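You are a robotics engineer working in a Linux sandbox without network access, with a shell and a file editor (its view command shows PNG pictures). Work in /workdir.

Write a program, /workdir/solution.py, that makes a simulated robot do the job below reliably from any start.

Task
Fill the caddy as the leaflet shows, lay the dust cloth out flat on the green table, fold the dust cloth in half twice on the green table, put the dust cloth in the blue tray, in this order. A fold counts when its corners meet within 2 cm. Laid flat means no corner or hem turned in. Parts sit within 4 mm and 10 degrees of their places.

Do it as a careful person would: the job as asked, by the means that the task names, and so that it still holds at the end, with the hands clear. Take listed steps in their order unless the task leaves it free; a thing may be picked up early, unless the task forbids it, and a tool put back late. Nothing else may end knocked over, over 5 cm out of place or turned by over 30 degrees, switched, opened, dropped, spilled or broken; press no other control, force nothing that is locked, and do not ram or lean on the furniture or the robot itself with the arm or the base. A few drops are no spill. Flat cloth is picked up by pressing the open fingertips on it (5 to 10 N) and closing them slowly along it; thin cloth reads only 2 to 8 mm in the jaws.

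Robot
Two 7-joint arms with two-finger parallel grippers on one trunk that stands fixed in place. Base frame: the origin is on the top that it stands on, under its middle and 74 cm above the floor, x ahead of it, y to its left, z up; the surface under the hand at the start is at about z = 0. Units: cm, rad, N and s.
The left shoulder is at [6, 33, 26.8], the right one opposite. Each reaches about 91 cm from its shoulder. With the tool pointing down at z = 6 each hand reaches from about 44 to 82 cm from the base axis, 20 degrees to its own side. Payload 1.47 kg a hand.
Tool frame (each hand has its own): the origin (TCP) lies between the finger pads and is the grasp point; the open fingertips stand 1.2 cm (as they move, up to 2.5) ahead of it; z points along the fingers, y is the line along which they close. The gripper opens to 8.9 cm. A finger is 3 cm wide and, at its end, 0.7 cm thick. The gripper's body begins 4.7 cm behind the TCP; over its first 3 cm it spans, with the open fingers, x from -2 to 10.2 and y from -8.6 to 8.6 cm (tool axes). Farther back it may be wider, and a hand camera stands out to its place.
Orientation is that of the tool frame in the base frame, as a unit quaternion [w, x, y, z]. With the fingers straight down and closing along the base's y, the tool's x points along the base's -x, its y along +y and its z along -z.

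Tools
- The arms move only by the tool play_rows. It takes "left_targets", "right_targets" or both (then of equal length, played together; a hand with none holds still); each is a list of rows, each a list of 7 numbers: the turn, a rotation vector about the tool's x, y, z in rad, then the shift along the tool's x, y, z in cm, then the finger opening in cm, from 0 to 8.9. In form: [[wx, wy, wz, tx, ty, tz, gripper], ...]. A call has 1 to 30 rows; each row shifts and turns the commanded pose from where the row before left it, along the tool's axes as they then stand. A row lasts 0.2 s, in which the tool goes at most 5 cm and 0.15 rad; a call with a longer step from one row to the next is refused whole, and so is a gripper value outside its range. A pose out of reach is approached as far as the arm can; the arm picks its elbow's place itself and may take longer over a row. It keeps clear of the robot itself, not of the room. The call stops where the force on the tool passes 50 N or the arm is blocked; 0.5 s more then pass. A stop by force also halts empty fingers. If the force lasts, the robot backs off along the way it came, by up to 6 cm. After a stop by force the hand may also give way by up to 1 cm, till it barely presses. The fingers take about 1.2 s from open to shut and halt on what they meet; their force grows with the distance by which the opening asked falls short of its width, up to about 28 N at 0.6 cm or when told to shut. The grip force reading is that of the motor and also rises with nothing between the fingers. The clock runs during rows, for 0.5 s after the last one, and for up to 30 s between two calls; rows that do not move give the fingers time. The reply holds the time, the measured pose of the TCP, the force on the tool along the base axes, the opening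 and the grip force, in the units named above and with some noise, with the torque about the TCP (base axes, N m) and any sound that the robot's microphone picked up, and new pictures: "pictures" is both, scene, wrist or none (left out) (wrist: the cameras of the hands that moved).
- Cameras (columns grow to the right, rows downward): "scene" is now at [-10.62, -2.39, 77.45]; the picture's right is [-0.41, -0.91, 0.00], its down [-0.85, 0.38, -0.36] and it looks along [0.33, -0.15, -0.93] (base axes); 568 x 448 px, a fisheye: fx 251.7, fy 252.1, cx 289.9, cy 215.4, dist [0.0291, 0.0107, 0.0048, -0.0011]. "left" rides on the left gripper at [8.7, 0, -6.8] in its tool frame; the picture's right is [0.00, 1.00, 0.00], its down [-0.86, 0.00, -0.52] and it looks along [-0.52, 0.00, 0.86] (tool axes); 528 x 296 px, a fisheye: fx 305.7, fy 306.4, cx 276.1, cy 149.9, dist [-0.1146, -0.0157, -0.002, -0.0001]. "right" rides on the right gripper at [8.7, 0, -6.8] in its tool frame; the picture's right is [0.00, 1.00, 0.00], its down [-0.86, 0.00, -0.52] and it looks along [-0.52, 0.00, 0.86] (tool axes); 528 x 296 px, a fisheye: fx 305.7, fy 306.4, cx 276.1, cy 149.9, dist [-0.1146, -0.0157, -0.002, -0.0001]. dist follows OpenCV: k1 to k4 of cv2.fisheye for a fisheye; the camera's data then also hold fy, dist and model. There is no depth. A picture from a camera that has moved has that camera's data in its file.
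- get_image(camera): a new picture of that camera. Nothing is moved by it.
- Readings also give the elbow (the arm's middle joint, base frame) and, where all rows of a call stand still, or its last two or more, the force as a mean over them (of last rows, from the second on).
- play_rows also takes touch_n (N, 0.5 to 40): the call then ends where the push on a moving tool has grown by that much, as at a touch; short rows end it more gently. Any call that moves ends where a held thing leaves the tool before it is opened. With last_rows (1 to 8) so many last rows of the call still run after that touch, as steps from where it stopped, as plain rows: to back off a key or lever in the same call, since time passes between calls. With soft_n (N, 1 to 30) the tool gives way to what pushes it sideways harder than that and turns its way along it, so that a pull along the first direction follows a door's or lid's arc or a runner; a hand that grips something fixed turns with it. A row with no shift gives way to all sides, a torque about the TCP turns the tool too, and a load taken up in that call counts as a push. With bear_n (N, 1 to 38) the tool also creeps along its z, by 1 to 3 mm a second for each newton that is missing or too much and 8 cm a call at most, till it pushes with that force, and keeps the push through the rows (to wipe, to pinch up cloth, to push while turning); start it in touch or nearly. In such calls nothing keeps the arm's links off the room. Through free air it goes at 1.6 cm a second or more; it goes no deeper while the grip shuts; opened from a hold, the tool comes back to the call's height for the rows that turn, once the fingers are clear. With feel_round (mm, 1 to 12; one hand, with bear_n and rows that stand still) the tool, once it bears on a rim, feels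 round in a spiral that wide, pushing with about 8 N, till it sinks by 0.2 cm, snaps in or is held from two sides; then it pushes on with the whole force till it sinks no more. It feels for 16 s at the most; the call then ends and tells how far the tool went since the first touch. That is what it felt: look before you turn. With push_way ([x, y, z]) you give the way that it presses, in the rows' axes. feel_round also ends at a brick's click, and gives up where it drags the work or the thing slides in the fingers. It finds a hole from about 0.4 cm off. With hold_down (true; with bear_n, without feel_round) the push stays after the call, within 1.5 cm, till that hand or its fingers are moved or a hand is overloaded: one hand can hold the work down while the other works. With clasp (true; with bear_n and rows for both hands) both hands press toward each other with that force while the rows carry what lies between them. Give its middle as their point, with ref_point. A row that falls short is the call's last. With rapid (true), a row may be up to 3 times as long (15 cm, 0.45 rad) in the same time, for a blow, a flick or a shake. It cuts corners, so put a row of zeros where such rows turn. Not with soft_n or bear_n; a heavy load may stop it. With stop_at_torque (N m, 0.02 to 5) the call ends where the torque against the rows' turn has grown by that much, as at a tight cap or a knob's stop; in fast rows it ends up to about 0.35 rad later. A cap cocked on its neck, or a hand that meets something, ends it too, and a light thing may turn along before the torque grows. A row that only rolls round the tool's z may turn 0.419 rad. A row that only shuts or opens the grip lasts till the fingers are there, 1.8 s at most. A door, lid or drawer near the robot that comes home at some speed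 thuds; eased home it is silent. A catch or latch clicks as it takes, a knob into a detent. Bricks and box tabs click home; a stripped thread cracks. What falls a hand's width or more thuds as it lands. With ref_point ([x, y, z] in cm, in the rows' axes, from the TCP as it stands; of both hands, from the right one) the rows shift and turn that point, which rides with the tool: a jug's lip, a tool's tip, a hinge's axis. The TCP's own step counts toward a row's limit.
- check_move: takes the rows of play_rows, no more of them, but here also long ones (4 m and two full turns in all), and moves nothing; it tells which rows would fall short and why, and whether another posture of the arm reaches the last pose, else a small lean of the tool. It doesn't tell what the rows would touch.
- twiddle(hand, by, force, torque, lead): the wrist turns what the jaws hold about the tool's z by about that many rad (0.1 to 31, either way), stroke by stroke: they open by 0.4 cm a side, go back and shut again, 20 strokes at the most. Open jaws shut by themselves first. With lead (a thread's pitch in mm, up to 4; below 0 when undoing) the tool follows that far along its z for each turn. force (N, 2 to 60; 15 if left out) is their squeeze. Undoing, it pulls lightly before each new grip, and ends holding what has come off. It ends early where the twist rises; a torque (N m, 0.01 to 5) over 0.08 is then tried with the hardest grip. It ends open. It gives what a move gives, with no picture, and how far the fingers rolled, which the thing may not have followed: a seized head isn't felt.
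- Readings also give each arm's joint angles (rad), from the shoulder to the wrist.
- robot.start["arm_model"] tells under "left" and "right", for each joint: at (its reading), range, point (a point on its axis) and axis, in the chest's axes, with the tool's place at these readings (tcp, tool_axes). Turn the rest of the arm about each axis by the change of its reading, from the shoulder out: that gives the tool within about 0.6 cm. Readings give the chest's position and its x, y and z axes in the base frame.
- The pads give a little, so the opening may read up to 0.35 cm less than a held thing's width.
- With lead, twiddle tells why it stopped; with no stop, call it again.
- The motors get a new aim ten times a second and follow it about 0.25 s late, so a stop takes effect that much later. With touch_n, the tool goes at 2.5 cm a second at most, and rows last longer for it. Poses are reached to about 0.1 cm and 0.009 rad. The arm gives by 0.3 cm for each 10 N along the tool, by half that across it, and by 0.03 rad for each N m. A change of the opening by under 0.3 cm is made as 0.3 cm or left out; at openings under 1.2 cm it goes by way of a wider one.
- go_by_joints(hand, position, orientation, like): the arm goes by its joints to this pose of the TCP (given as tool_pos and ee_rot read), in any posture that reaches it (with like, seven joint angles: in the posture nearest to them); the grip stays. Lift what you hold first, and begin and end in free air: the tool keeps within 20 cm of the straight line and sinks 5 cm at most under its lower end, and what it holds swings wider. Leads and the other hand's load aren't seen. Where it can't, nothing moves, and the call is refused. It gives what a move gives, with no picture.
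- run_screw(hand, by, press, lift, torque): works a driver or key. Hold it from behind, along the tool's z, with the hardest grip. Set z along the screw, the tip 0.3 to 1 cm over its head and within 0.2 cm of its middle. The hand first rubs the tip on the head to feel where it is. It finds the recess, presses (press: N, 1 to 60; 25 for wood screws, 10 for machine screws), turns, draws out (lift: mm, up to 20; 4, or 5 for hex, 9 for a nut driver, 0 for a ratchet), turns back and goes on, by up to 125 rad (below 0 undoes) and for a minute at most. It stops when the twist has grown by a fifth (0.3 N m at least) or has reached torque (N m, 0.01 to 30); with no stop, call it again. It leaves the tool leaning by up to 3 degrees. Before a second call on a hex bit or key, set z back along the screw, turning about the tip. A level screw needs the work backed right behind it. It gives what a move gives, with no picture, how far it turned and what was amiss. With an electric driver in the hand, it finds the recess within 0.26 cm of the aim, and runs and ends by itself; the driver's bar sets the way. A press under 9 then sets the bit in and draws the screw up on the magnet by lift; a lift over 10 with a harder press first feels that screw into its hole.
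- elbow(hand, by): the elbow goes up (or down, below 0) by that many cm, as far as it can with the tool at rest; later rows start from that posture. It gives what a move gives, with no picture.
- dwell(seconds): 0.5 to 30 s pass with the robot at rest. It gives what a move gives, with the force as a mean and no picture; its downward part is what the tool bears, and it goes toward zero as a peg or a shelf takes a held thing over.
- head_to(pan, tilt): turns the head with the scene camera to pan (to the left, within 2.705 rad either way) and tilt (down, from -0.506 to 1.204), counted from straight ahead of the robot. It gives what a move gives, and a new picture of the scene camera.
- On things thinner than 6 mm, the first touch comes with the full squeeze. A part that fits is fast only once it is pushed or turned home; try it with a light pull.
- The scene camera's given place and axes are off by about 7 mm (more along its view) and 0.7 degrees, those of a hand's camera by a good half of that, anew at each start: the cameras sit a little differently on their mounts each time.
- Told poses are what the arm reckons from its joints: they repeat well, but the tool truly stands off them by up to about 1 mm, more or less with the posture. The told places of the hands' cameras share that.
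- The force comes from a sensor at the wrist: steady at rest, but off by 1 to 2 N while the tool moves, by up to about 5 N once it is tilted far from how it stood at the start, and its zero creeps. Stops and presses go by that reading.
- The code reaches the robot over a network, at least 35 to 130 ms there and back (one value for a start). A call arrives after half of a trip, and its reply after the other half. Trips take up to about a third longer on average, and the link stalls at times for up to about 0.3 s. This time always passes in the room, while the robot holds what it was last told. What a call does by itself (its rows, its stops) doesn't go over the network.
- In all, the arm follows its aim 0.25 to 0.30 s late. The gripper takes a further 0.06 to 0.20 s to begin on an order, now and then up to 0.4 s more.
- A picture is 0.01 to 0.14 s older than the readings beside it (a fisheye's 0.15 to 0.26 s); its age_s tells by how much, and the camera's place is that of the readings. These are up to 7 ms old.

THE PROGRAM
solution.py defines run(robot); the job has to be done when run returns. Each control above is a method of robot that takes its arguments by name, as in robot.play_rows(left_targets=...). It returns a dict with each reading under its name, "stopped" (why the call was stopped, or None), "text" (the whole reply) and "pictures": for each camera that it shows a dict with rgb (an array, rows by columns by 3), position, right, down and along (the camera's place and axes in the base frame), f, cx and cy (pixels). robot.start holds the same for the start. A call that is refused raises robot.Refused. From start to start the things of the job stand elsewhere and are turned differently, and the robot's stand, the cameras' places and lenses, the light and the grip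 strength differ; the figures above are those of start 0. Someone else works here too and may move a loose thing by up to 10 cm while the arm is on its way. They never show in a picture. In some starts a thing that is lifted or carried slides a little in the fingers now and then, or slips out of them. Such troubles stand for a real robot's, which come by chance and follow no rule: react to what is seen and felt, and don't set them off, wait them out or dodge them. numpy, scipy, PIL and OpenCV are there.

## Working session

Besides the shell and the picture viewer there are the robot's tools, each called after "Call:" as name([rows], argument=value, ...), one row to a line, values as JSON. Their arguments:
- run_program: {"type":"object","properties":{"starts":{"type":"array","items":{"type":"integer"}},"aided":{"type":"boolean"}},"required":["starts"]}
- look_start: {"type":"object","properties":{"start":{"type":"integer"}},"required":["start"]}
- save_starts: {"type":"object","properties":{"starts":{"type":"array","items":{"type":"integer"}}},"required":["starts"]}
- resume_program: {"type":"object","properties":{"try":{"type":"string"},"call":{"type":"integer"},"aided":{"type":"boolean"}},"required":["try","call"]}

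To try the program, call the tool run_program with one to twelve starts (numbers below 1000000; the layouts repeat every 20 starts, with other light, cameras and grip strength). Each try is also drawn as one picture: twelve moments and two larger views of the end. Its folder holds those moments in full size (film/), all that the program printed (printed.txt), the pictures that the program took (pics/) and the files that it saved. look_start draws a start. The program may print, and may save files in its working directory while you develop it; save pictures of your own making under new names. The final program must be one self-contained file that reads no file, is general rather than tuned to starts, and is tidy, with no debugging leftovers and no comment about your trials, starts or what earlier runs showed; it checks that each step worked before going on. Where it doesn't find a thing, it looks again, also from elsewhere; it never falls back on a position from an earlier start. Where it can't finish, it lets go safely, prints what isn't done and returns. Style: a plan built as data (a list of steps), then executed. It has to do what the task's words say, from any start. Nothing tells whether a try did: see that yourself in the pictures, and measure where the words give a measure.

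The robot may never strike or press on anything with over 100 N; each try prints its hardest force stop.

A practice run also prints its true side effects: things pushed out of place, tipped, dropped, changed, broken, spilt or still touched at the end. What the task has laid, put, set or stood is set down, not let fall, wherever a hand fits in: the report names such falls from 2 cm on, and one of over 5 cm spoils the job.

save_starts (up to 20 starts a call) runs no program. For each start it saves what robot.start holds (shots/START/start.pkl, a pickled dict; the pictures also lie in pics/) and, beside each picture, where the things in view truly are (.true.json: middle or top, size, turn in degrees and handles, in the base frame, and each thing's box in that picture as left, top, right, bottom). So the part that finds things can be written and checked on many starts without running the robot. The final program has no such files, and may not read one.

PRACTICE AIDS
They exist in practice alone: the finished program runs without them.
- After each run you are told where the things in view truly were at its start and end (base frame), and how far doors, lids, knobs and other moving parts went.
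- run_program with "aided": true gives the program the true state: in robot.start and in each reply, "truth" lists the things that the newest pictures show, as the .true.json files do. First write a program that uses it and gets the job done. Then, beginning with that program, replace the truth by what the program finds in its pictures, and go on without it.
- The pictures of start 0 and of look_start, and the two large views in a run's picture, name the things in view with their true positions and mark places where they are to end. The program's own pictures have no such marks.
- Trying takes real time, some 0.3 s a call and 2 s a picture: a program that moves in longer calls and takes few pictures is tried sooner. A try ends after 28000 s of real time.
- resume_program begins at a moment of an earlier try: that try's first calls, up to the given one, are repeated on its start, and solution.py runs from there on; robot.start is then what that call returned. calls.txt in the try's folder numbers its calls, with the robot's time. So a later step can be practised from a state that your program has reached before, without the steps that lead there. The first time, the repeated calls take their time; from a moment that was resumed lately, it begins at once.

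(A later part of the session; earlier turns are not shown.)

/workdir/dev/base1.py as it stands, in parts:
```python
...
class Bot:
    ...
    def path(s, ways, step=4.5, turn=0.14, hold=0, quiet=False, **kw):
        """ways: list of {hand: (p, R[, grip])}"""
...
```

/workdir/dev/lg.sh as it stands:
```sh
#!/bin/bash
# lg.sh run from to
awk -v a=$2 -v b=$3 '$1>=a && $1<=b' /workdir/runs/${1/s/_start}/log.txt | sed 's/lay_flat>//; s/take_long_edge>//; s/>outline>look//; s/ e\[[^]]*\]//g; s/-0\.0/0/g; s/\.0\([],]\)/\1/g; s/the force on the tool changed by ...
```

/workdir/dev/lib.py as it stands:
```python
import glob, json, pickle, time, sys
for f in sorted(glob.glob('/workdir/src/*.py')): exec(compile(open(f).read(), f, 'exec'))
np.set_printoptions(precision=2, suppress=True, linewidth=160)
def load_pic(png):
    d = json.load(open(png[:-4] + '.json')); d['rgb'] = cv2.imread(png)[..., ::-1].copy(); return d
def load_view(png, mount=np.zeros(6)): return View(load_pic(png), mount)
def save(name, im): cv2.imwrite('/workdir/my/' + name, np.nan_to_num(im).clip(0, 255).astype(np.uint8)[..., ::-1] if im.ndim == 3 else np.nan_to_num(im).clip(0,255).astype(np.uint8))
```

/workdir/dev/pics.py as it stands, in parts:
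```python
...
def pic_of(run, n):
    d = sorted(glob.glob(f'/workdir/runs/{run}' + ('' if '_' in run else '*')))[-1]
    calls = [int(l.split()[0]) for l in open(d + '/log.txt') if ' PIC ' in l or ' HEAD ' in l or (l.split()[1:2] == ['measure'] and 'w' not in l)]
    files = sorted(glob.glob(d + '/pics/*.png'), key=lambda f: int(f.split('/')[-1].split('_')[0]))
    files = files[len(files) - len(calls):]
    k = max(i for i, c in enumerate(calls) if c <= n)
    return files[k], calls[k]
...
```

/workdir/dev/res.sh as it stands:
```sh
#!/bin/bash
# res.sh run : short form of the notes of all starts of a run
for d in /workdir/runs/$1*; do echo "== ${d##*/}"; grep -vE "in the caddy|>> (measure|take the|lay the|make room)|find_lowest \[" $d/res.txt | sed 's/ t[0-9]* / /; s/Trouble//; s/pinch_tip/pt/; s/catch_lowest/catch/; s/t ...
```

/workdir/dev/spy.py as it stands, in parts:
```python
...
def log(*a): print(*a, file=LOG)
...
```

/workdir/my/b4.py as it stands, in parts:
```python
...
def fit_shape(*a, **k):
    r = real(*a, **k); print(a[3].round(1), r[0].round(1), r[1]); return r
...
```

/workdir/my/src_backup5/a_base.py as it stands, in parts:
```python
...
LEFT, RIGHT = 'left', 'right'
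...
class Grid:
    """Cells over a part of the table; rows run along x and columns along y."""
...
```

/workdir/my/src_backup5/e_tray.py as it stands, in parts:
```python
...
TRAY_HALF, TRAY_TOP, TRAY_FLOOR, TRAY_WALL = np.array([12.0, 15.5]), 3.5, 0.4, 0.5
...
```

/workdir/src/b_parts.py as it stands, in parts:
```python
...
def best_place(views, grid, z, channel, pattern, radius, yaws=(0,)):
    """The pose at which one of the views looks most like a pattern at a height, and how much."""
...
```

```bash
cd /workdir; dev/res.sh 058; for s in 66 40 42 49 33 76; do grep -E "in the caddy|take the right" runs/058_start$s/res.txt | awk '{printf "%s/%s ", $1, $6}'; echo; done
```

```text
== 058_start33
n114 find_edges 53.9 51.9 home [27.8 11.6 79.1] | n166 pt R ok w 0.27 | n181 catch L w 0.19 | n201 catch R w 0.19 | n203 stretch ok 51.7 w [0.19, 0.19] | n227 catch R w 0.19 | n229 stretch ok 51.9 w [0.19, 0.19] | n237 covered NO | n242 pt R ok w 0.24 | n244 stretch ok 40.6 w [0.19, 0.24] | 
n252 M NO mid [35.2 -9.1] way 1.2 30.2 x 43.4 flaw 1.4 T [30.3, 28.8, 45.2, 44.0, 53.2, 53.8] open 0.95 top 1.8
n261 pt L ok w 0.24 | n267 pt R ok w 0.24 | n269 stretch ok 37.9 w [0.24, 0.24] | 
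n285 M ok mid [36.9 -7.6] way 0.1 31.0 x 44.5 flaw 0.7 T [31.4, 31.2, 44.5, 45.0, 54.7, 54.5] open 1.0 top 0.9
n285 >> fold the cloth in half
n288 M ok mid [36.9 -7.6] way 0.1 31.0 x 44.6 flaw 0.6 T [31.4, 31.2, 44.5, 45.0, 54.7, 54.5] open 1.0 top 0.9
n300 M ok mid [37.3 -4.5] way 0.2 31.3 x 22.1 flaw 1.2 T [31.5, 31.3, 1.8, 1.4, 32.7, 30.1] open 0.53 top 1.9
n300 >> fold the cloth in half again
n310 grip_at_edge [0.32, 0.49] | n315 free_end [49.7 -0.5] -1.1 | 
n321 M ok mid [42.5 -0.5] way 0.4 15.2 x 22.2 flaw 0.5 T [2.0, 2.0, 2.1, 0.8, 2.3, 1.3] open 0.25 top 2.2
n321 >> put the cloth in the tray
n347 grip_at_edge [0.84, 0.68] | 
n355 M ok mid [34.6 23.2] way -11.6 21.7 x 14.4 flaw 1.2 T [3.3, 1.5, 1.7, 3.7, 4.7, 1.4] open 0.26 top 5.1
n355 !! ('the cloth is not wholly in the tray') @ stow
n438 catch L w 0.19 | n472 catch R w 0.19 | n474 stretch ok 51.9 w [0.16, 0.19] | n482 covered NO | n487 pt R ok w 0.24 | n489 stretch NO 40.3 w [0.16, 0.0] | n521 catch R w 0.19 | n523 stretch ok 51.8 w [0.16, 0.19] | n531 covered NO | n536 pt R ok w 0.24 | n538 stretch ok 36.9 w [0.16, 0.24] | 
n546 M NO mid [35.7 -8.7] way 0.2 29.3 x 42.3 flaw 2.8 T [30.7, 24.2, 45.0, 42.5, 51.6, 51.5] open 0.9 top 3.5
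n555 pt L ok w 0.24 | n561 pt R ok w 0.24 | n563 stretch ok 37.8 w [0.24, 0.24] | 
n579 M ok mid [36.9 -7.8] way 0.0 30.9 x 44.5 flaw 0.6 T [31.2, 31.2, 44.6, 44.2, 54.1, 54.4] open 1.0 top 0.9
n579 >> fold the cloth in half
n582 M ok mid [36.9 -7.8] way 0.1 30.9 x 44.5 flaw 0.6 T [31.2, 31.2, 44.6, 44.2, 54.1, 54.4] open 1.0 top 0.9
n593 M ok mid [36.9 -4.4] way 0.5 30.9 x 22.1 flaw 1.4 T [30.9, 31.2, 0.2, 0.4, 31.0, 31.1] open 0.52 top 1.0
n593 >> fold the cloth in half again
n603 grip_at_edge [0.32, 0.27] | n608 free_end [50.  -1.5] -3.6 | 
n614 M ok mid [42.1 -1.2] way -2.8 15.1 x 21.8 flaw 0.6 T [0.7, 0.8, 0.3, 0.3, 0.6, 0.9] open 0.26 top 1.8
n614 >> put the cloth in the tray
n648 grip_at_edge [0.81, 0.59] | 
n656 M ok mid [33.3 25.7] way -1.3 21.5 x 14.7 flaw 0.6 T [1.2, 1.2, 0.6, 0.5, 0.8, 1.6] open 0.27 top 2.2
n656 >> slide the tray back to its place
== 058_start40
n198 find_edges 54.1 41.9 home [ 26.6   8.8 116.5] | n239 pt R ok w 1.45 | n253 catch L w 0.21 | n274 catch R w 0.21 | n276 stretch ok 52.1 w [0.21, 0.21] | n285 covered NO | n290 pt R ok w 0.21 | n292 stretch ok 41.3 w [0.21, 0.21] | 
n299 M NO mid [38.3 -9.1] way -2.3 29.0 x 44.1 flaw 2.9 T [21.9, 31.2, 45.4, 43.9, 48.7, 54.6] open 0.92 top 2.0
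n308 pt L ok w 0.23 | n314 pt R ok w 0.27 | n316 stretch ok 38.1 w [0.23, 0.27] | 
n333 M ok mid [37.3 -7.7] way 0.8 31.0 x 44.7 flaw 0.5 T [31.2, 31.3, 44.7, 44.9, 54.6, 54.7] open 1.0 top 1.1
n333 >> fold the cloth in half
n337 M ok mid [37.2 -7.7] way 0.9 31.1 x 44.7 flaw 0.5 T [31.2, 31.3, 44.7, 44.9, 54.6, 54.7] open 1.0 top 1.1
n348 M ok mid [36.9 -4.6] way 0.5 31.1 x 22.0 flaw 0.5 T [30.9, 31.5, 0.5, 0.3, 31.3, 31.1] open 0.52 top 1.0
n348 >> fold the cloth in half again
n358 grip_at_edge [1.6, 0.36] | n363 free_end [49.2  1.1] 1.2 | 
n369 M ok mid [41.5  0.7] way 2.4 15.2 x 21.9 flaw 0.6 T [1.0, 1.0, 0.7, 0.8, 0.4, 1.1] open 0.26 top 2.2
n369 >> put the cloth in the tray
n392 grip_at_edge [0.88, 0.57] | 
n400 M ok mid [33.1 25.5] way -3.7 21.6 x 14.7 flaw 0.5 T [0.9, 0.9, 0.6, 0.7, 0.4, 1.3] open 0.26 top 2.0
n400 >> slide the tray back to its place
== 058_start42
n191 find_edges 54.0 41.9 home [30.2  8.7 86.9] | n231 pt R ok w 0.32 | n245 catch L w 0.2 | n264 catch R w 0.2 | n266 stretch ok 51.9 w [0.2, 0.2] | n274 covered NO | n279 pt R ok w 0.23 | n281 stretch ok 39.6 w [0.2, 0.23] | 
n288 M NO mid [35.2 -9.2] way 1.5 30.2 x 43.9 flaw 1.6 T [30.5, 30.3, 45.3, 43.1, 52.7, 54.6] open 0.97 top 1.1
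n297 pt L ok w 0.23 | n303 pt R ok w 0.23 | n305 stretch ok 41.0 w [0.2, 0.23] | 
n321 M ok mid [37.3 -7.7] way -0.0 31.0 x 44.7 flaw 0.6 T [31.1, 31.2, 44.7, 44.7, 54.3, 54.7] open 1.0 top 0.8
n321 >> fold the cloth in half
n324 M ok mid [36.9 -7.8] way 0.1 31.0 x 44.8 flaw 0.6 T [31.1, 31.2, 44.7, 44.7, 54.3, 54.7] open 1.0 top 0.8
n336 M ok mid [37.  -4.4] way 0.5 31.0 x 22.1 flaw 0.4 T [31.0, 31.1, 0.3, 0.3, 30.9, 31.2] open 0.52 top 0.9
n336 >> fold the cloth in half again
n346 grip_at_edge [0.23, 0.29] | n351 free_end [49.9 -2.5] -2.6 | 
n357 M ok mid [42.1 -2.4] way -1.4 15.5 x 22.0 flaw 0.6 T [1.1, 1.1, 0.5, 0.5, 0.7, 1.3] open 0.27 top 2.4
n357 >> put the cloth in the tray
n381 grip_at_edge [1.57, 0.52] | 
n389 M ok mid [33.  25.8] way -0.1 21.6 x 14.8 flaw 1.1 T [1.5, 1.3, 0.7, 0.4, 1.0, 1.7] open 0.27 top 2.8
n389 >> slide the tray back to its place
== 058_start49
n196 find_edges 54.0 51.7 home [ 24.9  10.3 105.2] | n237 pt R ok w 0.32 | n251 catch L w 0.21 | n268 lowest None | n277 lowest None | n286 lowest None | n299 catch R w 0.21 | n301 stretch ok 52.1 w [0.21, 0.21] | n310 covered NO | n322 pt R ok w 0.68 | n324 stretch ok 39.9 w [0.21, 0.25] | 
n331 M NO mid [35.2 -9.9] way 2.3 30.3 x 44.1 flaw 2.6 T [28.1, 30.7, 45.5, 39.7, 48.4, 54.7] open 0.97 top 2.0
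n340 pt L ok w 0.25 | n346 pt R ok w 0.25 | n348 stretch ok 38.0 w [0.25, 0.25] | 
n364 M ok mid [36.7 -7.7] way 0.1 30.9 x 44.7 flaw 0.6 T [31.0, 31.0, 44.5, 44.7, 54.0, 54.6] open 1.0 top 0.7
n364 >> fold the cloth in half
n367 M ok mid [36.7 -7.8] way 0.2 30.9 x 44.8 flaw 0.6 T [31.0, 31.0, 44.5, 44.7, 54.0, 54.6] open 1.0 top 0.7
n379 M ok mid [36.8 -4.6] way 0.4 30.9 x 22.1 flaw 1.2 T [30.7, 31.2, 0.2, 0.4, 30.9, 31.0] open 0.52 top 1.1
n379 >> fold the cloth in half again
n389 grip_at_edge [0.36, 0.36] | n394 free_end [50.5 -0.3] -0.3 | 
n400 M ok mid [42.9 -0.5] way 1.2 15.3 x 22.1 flaw 0.6 T [0.9, 1.3, 0.2, 0.8, 0.7, 1.5] open 0.26 top 2.5
n400 >> put the cloth in the tray
n426 grip_at_edge [1.63, 0.72] | 
n434 M ok mid [33.  26.1] way 2.4 21.7 x 14.8 flaw 0.9 T [1.3, 1.8, 0.3, 0.8, 1.1, 2.0] open 0.26 top 3.0
n434 >> slide the tray back to its place
== 058_start66
n213 !! ('the brush does not sit in its place') @ stow
n343 !! ('the brush does not sit in its place') @ stow
n350 >> slide the tray back to its place
== 058_start76
n122 find_edges 53.9 51.8 home [25.3 12.4 79.3] | n163 pt R ok w 0.28 | n177 catch L w 0.21 | n196 catch R w 0.21 | n198 stretch ok 52.1 w [0.21, 0.21] | n207 covered NO | n212 pt R ok w 0.23 | n214 stretch ok 42.2 w [0.21, 0.21] | 
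n222 M NO mid [34.2 -1.1] way 3.9 30.5 x 44.2 flaw 1.5 T [30.8, 30.6, 45.5, 42.5, 52.6, 54.6] open 0.97 top 1.6
n238 pt L ok w 0.23 | n244 pt R ok w 0.23 | n246 stretch ok 38.0 w [0.23, 0.23] | 
n262 M ok mid [36.6  0.5] way -0.1 31.1 x 44.9 flaw 0.5 T [31.3, 31.3, 44.7, 45.3, 54.8, 54.8] open 1.0 top 0.6
n262 >> fold the cloth in half
n265 M ok mid [36.7  0.5] way -0.0 31.3 x 45.0 flaw 0.5 T [31.3, 31.3, 44.7, 45.3, 54.8, 54.8] open 1.0 top 0.6
n275 M ok mid [37.  -4.4] way 0.3 31.6 x 22.3 flaw 1.1 T [31.2, 31.3, 1.4, 0.8, 32.1, 30.4] open 0.53 top 1.8
n275 >> fold the cloth in half again
n285 grip_at_edge [0.37, 0.28] | n290 free_end [50.2 -1.1] -1.2 | 
n296 M ok mid [42.6 -1. ] way -1.8 15.2 x 22.1 flaw 0.5 T [1.0, 0.7, 0.7, 0.4, 1.1, 0.7] open 0.26 top 2.4
n296 >> put the cloth in the tray
n322 grip_at_edge [0.81, 0.53] | 
n330 M ok mid [35.9 22.6] way -10.6 21.5 x 14.5 flaw 0.8 T [1.5, 0.5, 1.0, 0.1, 0.5, 1.5] open 0.25 top 4.7
n330 !! ('the cloth is not wholly in the tray') @ stow
n353 !! ('the tray was not found') @ make_room>locate
n361 >> slide the tray back to its place
n374 !! ('the tray was not found') @ slide_home>slide>locate
n11/yellow n30/blue n45/green n60/tape n75/brush n213/brush 
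n11/yellow n26/blue n41/green n56/tape n71/brush n183/right 
n11/yellow n26/blue n41/green n56/tape n71/brush n176/right 
n11/yellow n30/blue n45/green n60/tape n75/brush n182/right 
n11/yellow n33/blue n48/green n68/tape n83/brush n98/right 
n12/yellow n27/blue n42/green n59/tape n92/brush n107/right 
```

```bash
cd /workdir && dev/lg.sh 058s66 75 125 130 | sed 's/stow>//; s/place>//; s/PIC right.*/PIC/'
```

```text
75 attempt>is_seated>look PIC
76 attempt>pick t121 r[43.4,-60,17.6,144.3,0.3,0] F[-0.2,-0.3,0] w3.41 
77 attempt>pick>look PIC
78 attempt>pick t122 r[41,-58,16.6,144.3,-0.1,0] F[-0.2,-0.3,0] w3.41 
79 attempt>pick t126 r[41,-58.1,9.1,144.3,-0.1,0] F[-0.2,-0.2,-0.1] w3.41 
80 attempt>pick>fingers t127 r[41,-58.1,9.1,144.7,-0.1,0] F[-0.2,-0.2,0] w1.72 
81 attempt>bring_over_seat t128 r[41,-58.1,13.2,144.7,-0.1,0] F[-0.2,-0.4,-0.1] w1.72 
82 attempt>bring_over_seat t131 r[24.1,-50.3,13,164.4,0.1,-0.2] F[-0.1,-0.4,-0.1] w1.72 
83 attempt>bring_over_seat>look PIC
84 attempt>let_in t133 r[24.2,-50.3,11.5,164.4,-8.2,2] F[0,0.1,0.1] w1.72 
85 attempt>let_in t133 r[24,-50.3,11.4,164.3,-8,2.5] F[0,-0.2,0] w1.72 
86 attempt>let_in t135 r[24.1,-50.4,11,164.4,-8,2.5] F[-0.2,0.1,0.4] w1.72  TOUCH 
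87 attempt>let_in t152 r[24.6,-50.2,10.6,164.6,-8.1,2.3] F[0.3,-0.3,6.7] w1.67 
88 attempt>bring_over_seat t153 r[24.4,-50.1,12.8,164.6,-8.1,2.3] F[-0.1,-0.2,0.1] w1.67 
89 attempt>bring_over_seat t154 r[24.2,-50.5,13.1,174.3,-8.3,0.8] F[-0.2,-0.2,-0.3] w1.67 
90 attempt>bring_over_seat>look PIC
91 attempt>let_in t156 r[24,-50.3,11.1,174.2,-19.5,1.2] F[-0.4,-0.3,0.3] w1.67 
92 attempt>let_in t157 r[23.9,-50.3,11.1,174.2,-19.6,0.6] F[-0.3,-0.3,-0.1] w1.67 
93 attempt>let_in t159 r[24,-50.3,10.3,174.2,-19.6,0.8] F[-0.1,-0.1,0.7] w1.67  TOUCH 
94 attempt>let_in t169 r[24.6,-50.3,9.5,177.2,-20.2,0.3] F[1.6,-0.5,6.2] w1.67  it sank and bears again, or is held fro
95 attempt>bring_over_seat t170 r[24.6,-50.3,12.7,177.2,-20.1,0.1] F[0.3,-0.1,-0.1] w1.67 
96 attempt>bring_over_seat t171 r[24,-50.3,12.8,177.1,-19.5,0.1] F[0.5,0,0.3] w1.67 
97 attempt>bring_over_seat>look PIC
98 attempt>let_in t173 r[23.5,-50.4,11,177,-31.6,0.6] F[2.2,-0.2,1.2] w1.67 
99 attempt>let_in t174 r[23.4,-50.3,11,177,-31.3,1] F[2.1,0.1,0.4] w1.67 
100 attempt>let_in t177 r[23.4,-50.4,8.6,177.4,-31.5,0.6] F[0.2,0,0.7] w1.67  TOUCH 
101 attempt>fingers t178 r[23.4,-50.4,8.6,177.4,-31.5,0.6] F[0.1,-0.2,0.6] w2.84 
102 attempt>rise t180 r[23.4,-50.4,17.1,177.4,-31,0.6] F[-0.1,-0.2,-0.1] w2.84 
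103 attempt>is_seated t181 r[26.7,-50.4,18,177.4,-22,0.3] F[-0.2,-0.3,0] w2.84 
104 attempt>is_seated>look PIC
105 attempt>is_seated t183 r[27.4,-50.3,20,177.4,-22,0.3] F[-0.3,-0.2,-0.2] w2.84 
106 attempt>is_seated>look PIC
107 attempt>pick>survey>rise t185 r[27.4,-50.4,40,177.4,-21.9,0.3] F[-0.2,-0.3,0.1] w2.84 
108 attempt>pick>survey t188 r[27.9,-78,42,149.8,21.6,-12.6] F[-0.3,-0.2,0.5] w2.84 
109 attempt>pick>survey>look PIC
110 attempt>pick>survey t190 r[30,-55,42.1,180,25,0.2] F[0,-0.4,0.2] w2.84 
111 attempt>pick>survey>look PIC
112 attempt>pick>survey t192 r[30,-36,39.9,179.9,20.1,0] F[-0.3,-0.3,0.3] w2.84 
113 attempt>pick>survey>look PIC
114 attempt>pick>survey t196 r[38.1,-66,36,180.1,9.9,0.1] F[-0.4,-0.2,0.2] w2.84 
115 attempt>pick>survey>look PIC
116 attempt>pick>survey t200 r[28,-84,36.1,120.2,0.3,-10.4] F[-0.2,-0.2,0.3] w2.84 
117 attempt>pick>survey>look PIC
118 attempt>pick t208 r[32.3,-43.2,17.8,172,-24,3.2] F[-0.4,-0.1,0] w3.43 
119 attempt>pick>look PIC
120 attempt>pick t209 r[29.1,-42.8,16.7,172.1,-23.8,3.7] F[-0.3,-0.2,0.2] w3.43 
121 attempt>pick t215 r[29.2,-42.8,3.2,171.6,-24.1,3.5] F[-0.1,-0.3,0.6] w3.43 
122 attempt>pick>fingers t216 r[29.2,-42.8,3.2,171.6,-24.1,3.5] F[-0.1,-0.3,0.7] w1.85 
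123 attempt>fingers t218 r[29.2,-42.8,3.2,171.6,-24.1,3.5] F[-0.1,-0.4,0.6] w1.85 
124 attempt>put_down t225 r[26.1,-82,4.8,182.3,-24,-1] F[-0.1,-0.2,-0.2] w1.85 
125 attempt>put_down t227 r[26.1,-82,3.2,182.3,-24,-1] F[-0.3,-0.1,0.8] w1.85  TOUCH 
```

```bash
cd /workdir && dev/lg.sh 058s40 71 100 130 | sed 's/stow>//; s/place>//; s/PIC right.*/PIC/'; dev/lg.sh 058s76 318 332 200;  dev/lg.sh 058s33 344 356 200
```

```text
71 attempt>is_seated>look PIC
72 attempt>pick t115 r[48.5,-64.8,17.6,143.2,0.3,0] F[0.1,-0.1,0.3] w3.44 
73 attempt>pick>look PIC
74 attempt>pick t116 r[46.1,-63,16.6,143.2,-0.1,0.1] F[-0.1,-0.1,0.6] w3.44 
75 attempt>pick t120 r[46.1,-63,9.1,143.4,0,-0.1] F[-0.1,-0.1,0.4] w3.44 
76 attempt>pick>fingers t122 r[46.1,-63,9,143.5,0,-0.1] F[0,-0.1,0.3] w1.72 
77 attempt>bring_over_seat t123 r[46.1,-62.9,13.2,143.5,0,-0.1] F[0,0.1,-0.1] w1.72 
78 attempt>bring_over_seat t125 r[30.9,-66.6,13.1,153.5,0,-0.1] F[0,-0.1,0.2] w1.72 
79 attempt>bring_over_seat>look PIC
80 attempt>let_in t127 r[30.9,-66.5,11.6,153.3,-8.4,3] F[0,-0.3,0.4] w1.72 
81 attempt>let_in t127 r[30.9,-66.5,11.6,153.9,-8.4,3] F[0.1,-0.1,0.4] w1.72 
82 attempt>let_in t129 r[31,-66.5,11,153.9,-8.4,3] F[0.6,-0.2,0.8] w1.72  TOUCH 
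83 attempt>let_in t146 r[31.5,-66.6,10.4,154.4,-8.6,3.5] F[0.5,-0.4,7] w1.68 
84 attempt>bring_over_seat t147 r[31.3,-66.5,12.8,154.4,-8.8,3.4] F[0.2,0,0] w1.68 
85 attempt>bring_over_seat t148 r[31,-66.5,13.2,164.3,-8.7,1.4] F[0.2,0.1,0.2] w1.68 
86 attempt>bring_over_seat>look PIC
87 attempt>let_in t150 r[30.8,-66.5,11.2,164.3,-20.6,4] F[-0.1,-0.2,0.3] w1.68 
88 attempt>let_in t151 r[30.9,-66.5,11.2,164.3,-20.3,4.4] F[0.2,-0.2,0.2] w1.68 
89 attempt>let_in t153 r[30.9,-66.4,10,164.2,-20.8,4.4] F[0,0.3,1] w1.68  TOUCH 
90 attempt>let_in t171 r[31.5,-66.9,8.5,167.8,-21.2,3.3] F[1.4,-0.6,6.3] w1.68  it sank and bears again, or is held fro
91 attempt>fingers t172 r[31.5,-66.9,8.5,167.8,-21.2,3.3] F[0.7,-0.1,0.2] w2.83 
92 attempt>rise t174 r[31.5,-66.8,17.2,168,-21.3,3.2] F[0.3,-0.2,0.4] w2.83 
93 attempt>is_seated t175 r[34,-67.1,18,168,-21.5,3.2] F[0.4,-0.1,0.3] w2.83 
94 attempt>is_seated>look PIC
95 attempt>is_seated t176 r[35.5,-67.2,20,168,-21.4,3.3] F[0.4,-0.4,0.5] w2.83 
96 attempt>is_seated>look PIC
97 attempt>pick>survey>rise t178 r[35.4,-67.1,40,168.1,-21.3,3.2] F[0.3,-0.3,0.3] w2.83 
98 attempt>pick>survey t181 r[28,-78.1,42,150.1,21.6,-12.7] F[0.5,-0.1,-0.2] w2.83 
99 attempt>pick>survey>look PIC
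100 attempt>pick>survey t183 r[30.1,-54.9,42.1,179.6,25.3,0.2] F[0.4,-0.1,0.2] w2.83 
318 attempt>stow>mind_elbows t664 l[28.1,26.6,38,179.6,21.7,-0.2] F[-0.6,-0.2,-0.1] w2.99  left hand out of reach, approached as far as the arm can: row 1
319 attempt>stow t668 l[48.1,16,20.1,270,-0.1,-0.2] F[-0.6,0.2,-0.2] w2.99 r[48.1,-16,19.9,269.8,0.2,0] F[0.2,0.6,-0.1] w0.0 
320 attempt>stow>grip_at_edge t669 l[53.9,9,11.5,270.2,-29.8,0.2] F[-0.2,-0.5,0.6] w6.99 r[53.9,-8.9,11.6,270.3,-29.8,-0.3] F[0.8,0.2,0.8] w6.99 
321 attempt>stow>grip_at_edge t675 l[52.6,8.9,1.1,270.1,-39.9,0] F[-0.2,-0.3,-0.3] w6.99 r[52.7,-9,1,269.8,-40.2,0.2] F[0.5,-0.2,0] w6.97 
322 attempt>stow>grip_at_edge t689 l[55.3,8.9,2.9,270,-40.3,-0.6] F[-1.7,-0.6,4.9] w0.81 r[55.3,-8.9,2.9,269.8,-40.2,0.4] F[-0.8,0.1,3.6] w0.53 
323 attempt>stow t695 l[42,29,21.3,180.2,0.1,25.4] F[-1.3,-0.2,-0.2] w0.71 r[23.9,28.8,20.9,180.6,-0.2,25] F[-0.1,-0.5,-0.6] w0.48 
324 attempt>stow t701 l[42,21.3,4.8,180.4,-0.3,30.1] F[-0.6,0.1,-0.2] w0.71 r[24.2,21.2,4.9,180.7,-0.2,29.5] F[-0.6,-0.4,-0.6] w0.48 
325 attempt>stow t706 l[42,17.6,16.6,180.5,-0.1,-0.3] F[-0.4,-0.2,-0.4] w2.53 r[24.1,17.4,16.5,180.1,0.1,0.2] F[0.2,0.4,-0.1] w2.53 
326 attempt>stow t708 l[46.1,21.6,20.7,180.5,-0.1,-0.3] F[-0.4,-0.1,-0.1] w2.53 r[24.1,1.3,20.4,180.1,0.1,0.2] F[0.3,0.5,-0.1] w2.53 
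327 attempt>stow>inspect>aside t712 r[30.1,-48,32,155.2,-0.1,0.2] F[0.1,0.5,0] w2.53 
328 attempt>stow>inspect>from_above>mind_elbows t713 r[30.1,-47.9,32.1,155.2,-0.1,0] F[0.3,0.7,0] w2.53  right hand out of reach, approached as far as the arm can: row 1
329 attempt>stow>inspect>from_above t716 l[34.7,26.5,25.9,179.8,21.2,0.2] F[-0.5,0.2,0] w8.83 
330 attempt>stow>inspect>from_above>cells>look PIC left [[23.6,16.9,0.5],[24.2,18,1.3],[24,17.1,0.8],[23.6,16.8,0.6]] 0.25 4.7
331 attempt>make_room>set_down>fingers t717 l[34.8,26.5,25.9,179.8,21,0.3] F[-0.6,0.1,-0.2] w8.83 r[30.1,-47.9,32,155.2,-0.1,0] F[0.3,0.5,0] w2.53 
332 attempt>make_room>set_down>let_go>fingers t719 l[34.8,26.5,25.9,179.8,21,0.3] F[-0.6,0.1,-0.2] w5.57 
344 attempt>stow t686 l[48.1,16,20.1,269.8,0,0] F[-0.6,-0.1,0.4] w3.0 r[47.9,-15.9,19.8,270.2,-0.4,-0.6] F[0.5,-0.2,-0.3] w0.0 
345 attempt>stow>grip_at_edge t688 l[53.8,8.9,11.4,269.9,-29.7,0.3] F[-0.7,-0.5,0.6] w6.99 r[53.8,-9,11.6,270,-29.9,0.6] F[0.4,-0.1,-0.6] w7.05 
346 attempt>stow>grip_at_edge t695 l[52.7,9,1.1,270.2,-39.8,-0.2] F[-0.7,-0.3,0.6] w6.99 r[52.8,-9,1,269.8,-39.8,-0.1] F[0.3,-0.3,-0.1] w7.05 
347 attempt>stow>grip_at_edge t704 l[55.3,8.9,2.8,269.9,-40.4,-0.3] F[-1.6,-0.9,3.8] w0.84 r[55.3,-8.9,3,270,-40.4,0] F[-1.1,-0.4,4.8] w0.68 
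348 attempt>stow t711 l[41.8,28.9,21.3,180,0.2,25.4] F[0.1,0.3,-0.3] w0.68 r[23.9,28.9,21,180,0.2,25] F[0.8,-0.4,-0.6] w0.51 
349 attempt>stow t718 l[41.7,21.2,4.8,179.3,0.4,29.8] F[-0.2,0.7,0] w0.73 r[23.9,21.4,4.7,179.3,0.5,30.1] F[0.5,-0.5,0.3] w0.51 
350 attempt>stow t723 l[41.8,17.5,16.7,179.7,0.1,0] F[-0.6,-0.2,0] w2.43 r[23.9,17.7,16.6,179.8,0.2,0] F[0.5,-0.3,-0.3] w2.48 
351 attempt>stow t724 l[45.8,21.6,20.6,179.8,0,0] F[-0.9,-0.2,0.1] w2.43 r[24,1.6,20.6,179.9,-0.2,0.2] F[0.5,-0.5,-0.5] w2.48 
352 attempt>stow>inspect>aside t728 r[30,-47.9,32.3,155,0.2,0.1] F[0.8,-0.4,-0.7] w2.48 
353 attempt>stow>inspect>from_above>mind_elbows t729 r[30.1,-47.8,32.3,155,0.2,-0.2] F[0.4,-0.3,-0.4] w2.48  right hand out of reach, approached as far as the arm can: row 1
354 attempt>stow>inspect>from_above t732 l[34.7,26.5,26,180.2,21,-0.1] F[-0.3,-0.1,0.1] w8.83 
355 attempt>stow>inspect>from_above>cells>look PIC left [[22.5,21.6,0.5],[23.2,18.5,1.3],[23.3,17,0.6],[22.1,17.9,0.6]] 0.26 5.1
356 attempt>make_room>set_down>fingers t733 l[34.7,26.5,26,180.1,20.8,0] F[-0.3,0,0] w8.83 r[30.1,-47.8,32.3,155,0.3,-0.2] F[0.5,-0.3,-0.2] w2.48 
```

```bash
cd /workdir && python3 dev/pics.py 0.8 3 058s76:296,330,352 058s33:321,355,656 058s49:400,434 058s42:389
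```

```text
(no output)
```

View /workdir/my/a.png

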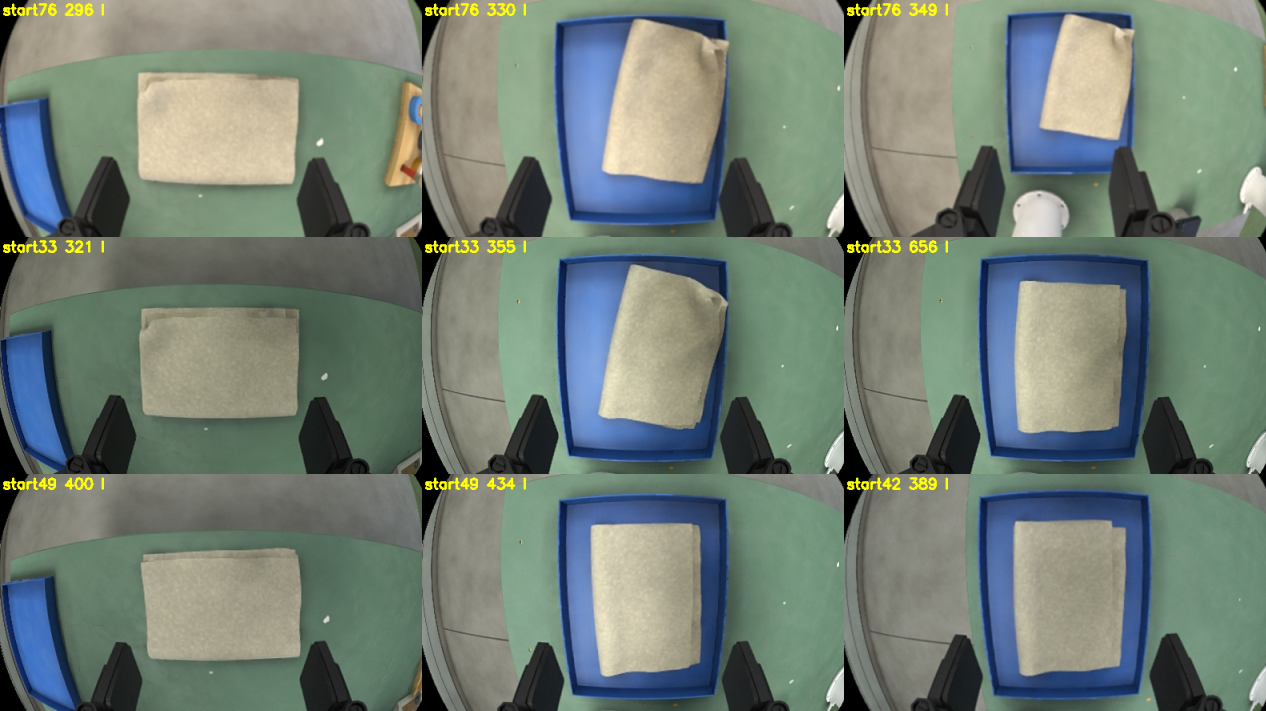

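```bash
cd /workdir && dev/lg.sh 058s76 333 375 120 | sed 's/PIC left.*/PIC/; s/attempt>//' | grep -E "PIC|mind" | head -20; cat > my/tr.py <<'EOF'
exec(open('/workdir/dev/lib.py').read())
sys.path.insert(0, '/workdir/dev'); from pics import pic_of
for run in sorted(glob.glob('/workdir/runs/058_*')):
    st = sorted(glob.glob(run + '/state_*.pkl'), key=lambda f: int(f.split('_')[-1][:-4]))[-1]
    mount = pickle.load(open(st, 'rb'))[1][0]['mount'][LEFT]
    L = [l.split() for l in open(run + '/log.txt')]
    for n in [int(l[0]) for l in L if len(l) > 2 and l[1].endswith('locate>look')]:
        view = load_view(pic_of(run.split('/')[-1], n)[0], mount)
        lk, rough = best_place([view], Grid(10, 56, -25, 50, 0.5), TRAY_TOP - 1, blueness, tray_pattern, 23, range(0, 180, 3))
        where, (share,), _ = fit_shape([view], tray_shape, blueness, rough, (5, 5, 0, 20, 0, 0), (1.5, 0.8, 0.5))
        print(run[-2:], n, round(lk, 2), round(share, 2), rough[[0,1,3]], where[[0, 1, 3]].round(1))
EOF
python3 my/tr.py; for s in 40 42 49; do grep -A3 "grip_at_edge" runs/058_start$s/log.txt | tail -4 | sed 's/ e\[[^]]*\]//g' | cut -c1-200; done
```

```text
334 make_room>set_down>aside>mind_elbows t721 l[34.8,26.5,25.9,179.8,21,0.2] F[-0.5,0,-0.1] w5.57  left hand out
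341 make_room>locate>look PIC
343 make_room>locate>mind_elbows t731 l[28,26.6,38,180.2,21.8,0] F[-0.7,0.3,-0.1] w5.57  left hand out of reach,
345 make_room>locate>look PIC
347 make_room>locate>mind_elbows t736 l[27,12,38,179.9,21.8,0] F[-0.8,0.1,0] w5.57  left hand out of reach, appr
349 make_room>locate>look PIC
351 make_room>locate>mind_elbows t741 l[30,28,38,179.9,22.3,0] F[-0.5,-0.1,0.5] w5.57  left hand out of reach, a
353 make_room>locate>look PIC
360 set_down>aside>mind_elbows t753 l[29.9,42,30.1,194.8,-0.2,0.3] F[-0.8,0.1,0.3] w5.57  left hand out of reach
364 slide_home>slide>locate>look PIC
367 slide_home>slide>locate>look PIC
369 slide_home>slide>locate>mind_elbows t765 l[27.1,12,38.1,180.2,22,-0.1] F[-0.6,-0.1,0.2] w5.57  left hand out
371 slide_home>slide>locate>look PIC
374 slide_home>slide>locate>look PIC
33 104 0.84 1.0 [27.5 11.5 78. ] [27.8 11.6 79.1]
33 125 0.81 0.94 [27.5 11.5 81. ] [27.8 11.5 79.1]
33 132 0.8 0.94 [28.  11.5 78. ] [27.8 11.5 79.1]
33 142 0.83 1.0 [31.5 11.5 87. ] [31.5 11.7 87. ]
33 155 0.58 0.83 [33. 42. 87.] [32.8 42.3 90.1]
33 331 0.59 0.83 [32.5 42.  90. ] [32.8 42.4 90.2]
33 343 0.75 0.81 [33.  26.5 87. ] [32.9 26.6 89.7]
33 366 0.6 0.83 [33. 26. 87.] [32.9 26.5 89.6]
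33 389 0.81 0.78 [33.  26.5 87. ] [32.9 26.5 89.7]
33 394 0.8 0.81 [33.  26.5 87. ] [32.9 26.5 89.6]
33 404 0.6 0.81 [33. 42. 87.] [33.  42.3 89.6]
33 624 0.6 0.88 [33. 42. 87.] [33.1 42.3 89.6]
33 634 0.78 0.83 [33.  34.5 87. ] [33.  34.5 89.7]
33 644 0.74 0.73 [33. 27. 93.] [33.  26.7 90.1]
33 659 0.8 0.83 [33. 27. 87.] [33.  26.7 90.1]
33 670 0.73 0.69 [33. 12. 87.] [32.9 12.1 89.9]
33 679 0.72 0.83 [28. 12. 78.] [27.8 11.8 79.1]
40 189 0.84 1.0 [ 26.5   9.  117. ] [ 26.6   8.8 116.4]
40 209 0.84 0.95 [ 26.5   9.  117. ] [ 26.6   8.8 116.5]
40 216 0.84 0.95 [ 26.5   9.  117. ] [ 26.6   8.7 116.4]
40 227 0.78 0.73 [33. 34. 93.] [32.6 33.9 91.3]
40 379 0.8 0.75 [32.5 34.  93. ] [32.6 33.9 91.4]
40 388 0.79 0.75 [33. 27. 93.] [32.7 26.8 91.1]
40 404 0.79 0.78 [32.5 26.5 93. ] [32.7 26.7 91.1]
40 414 0.78 0.86 [ 26.5   8.5 117. ] [ 26.3   8.8 117. ]
42 182 0.85 1.0 [30.   8.5 87. ] [30.2  8.8 86.9]
42 202 0.84 0.95 [30.   8.5 87. ] [30.2  8.7 86.9]
42 209 0.83 0.95 [30.5  8.5 87. ] [30.3  8.7 86.9]
42 220 0.75 0.77 [32.5 34.  93. ] [32.5 33.8 91. ]
42 367 0.79 0.75 [32.5 34.  93. ] [32.4 34.  90.9]
42 377 0.75 0.69 [33.  26.5 93. ] [33.  26.5 90.8]
42 392 0.82 0.78 [33.  26.5 93. ] [33.  26.5 90.8]
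42 403 0.75 0.89 [30.5  9.  87. ] [30.1  9.1 87.6]
49 187 0.85 1.0 [ 25.   10.5 105. ] [ 25.   10.3 105.2]
49 207 0.79 0.92 [ 25.   10.5 105. ] [ 25.   10.2 105.3]
49 214 0.79 0.91 [ 25.   10.5 105. ] [ 24.9  10.2 105.2]
49 226 0.61 0.94 [33. 42. 93.] [33.  42.4 90.6]
49 410 0.61 0.95 [33. 42. 93.] [33.  42.3 90.7]
49 422 0.78 0.94 [33. 27. 93.] [32.9 26.8 90.7]
49 438 0.8 1.0 [33. 27. 93.] [32.9 26.8 90.7]
49 448 0.71 0.84 [ 25.  10. 105.] [ 24.9  10.2 105.8]
76 112 0.84 1.0 [25.5 12.5 81. ] [25.3 12.4 79.2]
76 132 0.83 0.88 [25.5 12.  81. ] [25.4 12.4 79.3]
76 139 0.82 0.86 [25.5 12.  81. ] [25.3 12.3 79.2]
76 151 0.6 0.67 [32.5 41.5 93. ] [32.7 41.8 90.2]
76 306 0.59 0.7 [32.5 41.5 90. ] [32.7 41.9 90.3]
76 317 0.75 0.67 [33.  26.5 93. ] [33.  26.5 90.4]
76 341 0.47 0.67 [33. 26. 87.] [33.  26.4 90.2]
76 345 0.44 0.78 [33. 26. 87.] [33.  26.5 90.2]
76 349 0.47 0.91 [33.5 26.  93. ] [33.  26.6 90.5]
76 353 0.5 0.98 [33.  25.5 87. ] [33.  26.5 90.4]
76 364 0.47 0.69 [33. 26. 87.] [32.9 26.5 90.4]
76 367 0.44 0.78 [33. 26. 87.] [33.  26.5 90.2]
76 371 0.48 0.91 [33. 26. 93.] [33.  26.5 90.5]
76 374 0.49 0.98 [33.  25.5 87. ] [33.1 26.5 90.4]
392 attempt>stow>grip_at_edge t811 l[55.4,8.9,2.8,270.0,-40.4,-0.0] F[-0.8,-0.2,3.1] w0.88 r[55.4,-8.9,2.9,270.0,-40.1,0.2] F[-0.6,0.5,4.7] w0.57 
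393 attempt>stow t818 l[41.5,29.4,21.3,181.3,-0.3,25.0] F[-0.1,0.5,-0.7] w0.76 r[23.5,29.0,20.9,181.4,-0.7,25.0] F[0.3,0.1,0.1] w0.48 
394 attempt>stow t824 l[41.8,21.7,4.8,181.1,-0.4,30.0] F[-0.1,0.2,-0.5] w0.76 r[23.9,21.4,4.9,180.8,-0.3,30.0] F[-0.1,0.4,1.5] w0.48 
395 attempt>stow t829 l[41.6,17.9,16.6,180.9,-0.1,0.2] F[-0.5,0.4,-0.5] w2.44 r[24.0,17.7,16.6,181.0,0.2,0.0] F[0.4,-0.1,0.7] w2.48 
381 attempt>stow>grip_at_edge t816 l[55.3,8.9,2.7,270.2,-40.4,-0.2] F[-0.6,0.3,0.9] w1.57 r[55.4,-8.9,2.9,270.2,-40.1,0.0] F[-1.5,0.1,4.4] w0.52 
382 attempt>stow t823 l[42.1,29.1,21.3,180.7,-0.0,25.1] F[-1.0,0.0,0.8] w0.79 r[24.1,28.9,20.9,180.8,0.3,24.8] F[0.6,0.2,0.3] w0.43 
383 attempt>stow t829 l[42.0,21.3,4.8,180.8,-0.7,29.7] F[-0.9,0.2,1.4] w0.79 r[24.1,21.1,4.9,180.6,-1.0,30.2] F[0.1,-0.1,0.6] w0.43 
384 attempt>stow t834 l[42.0,17.6,16.6,180.8,0.2,0.2] F[-0.2,0.1,0.4] w2.48 r[24.1,17.5,16.6,180.8,0.2,-0.2] F[-0.4,-0.2,0.0] w2.52 
426 attempt>stow>grip_at_edge t896 l[55.3,9.0,2.7,270.2,-40.1,-0.1] F[0.5,-0.1,0.8] w1.63 r[55.3,-8.9,2.7,269.9,-40.5,0.0] F[-1.0,0.2,1.8] w0.72 
427 attempt>stow t902 l[42.0,29.3,21.4,180.5,-0.4,25.0] F[0.7,0.6,-0.1] w1.6 r[23.7,29.0,21.1,181.2,-0.5,24.8] F[-0.1,0.3,-0.4] w0.44 
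428 attempt>stow t908 l[42.0,21.7,4.8,180.6,-0.0,30.4] F[0.1,0.6,0.4] w1.6 r[24.0,21.4,4.8,180.4,0.1,30.1] F[-0.4,0.8,0.8] w0.44 
429 attempt>stow t914 l[42.0,18.0,16.6,180.5,0.1,-0.3] F[0.4,0.5,0.4] w2.43 r[24.1,17.7,16.5,180.6,0.1,-0.1] F[-0.6,0.3,0.1] w2.53 
```

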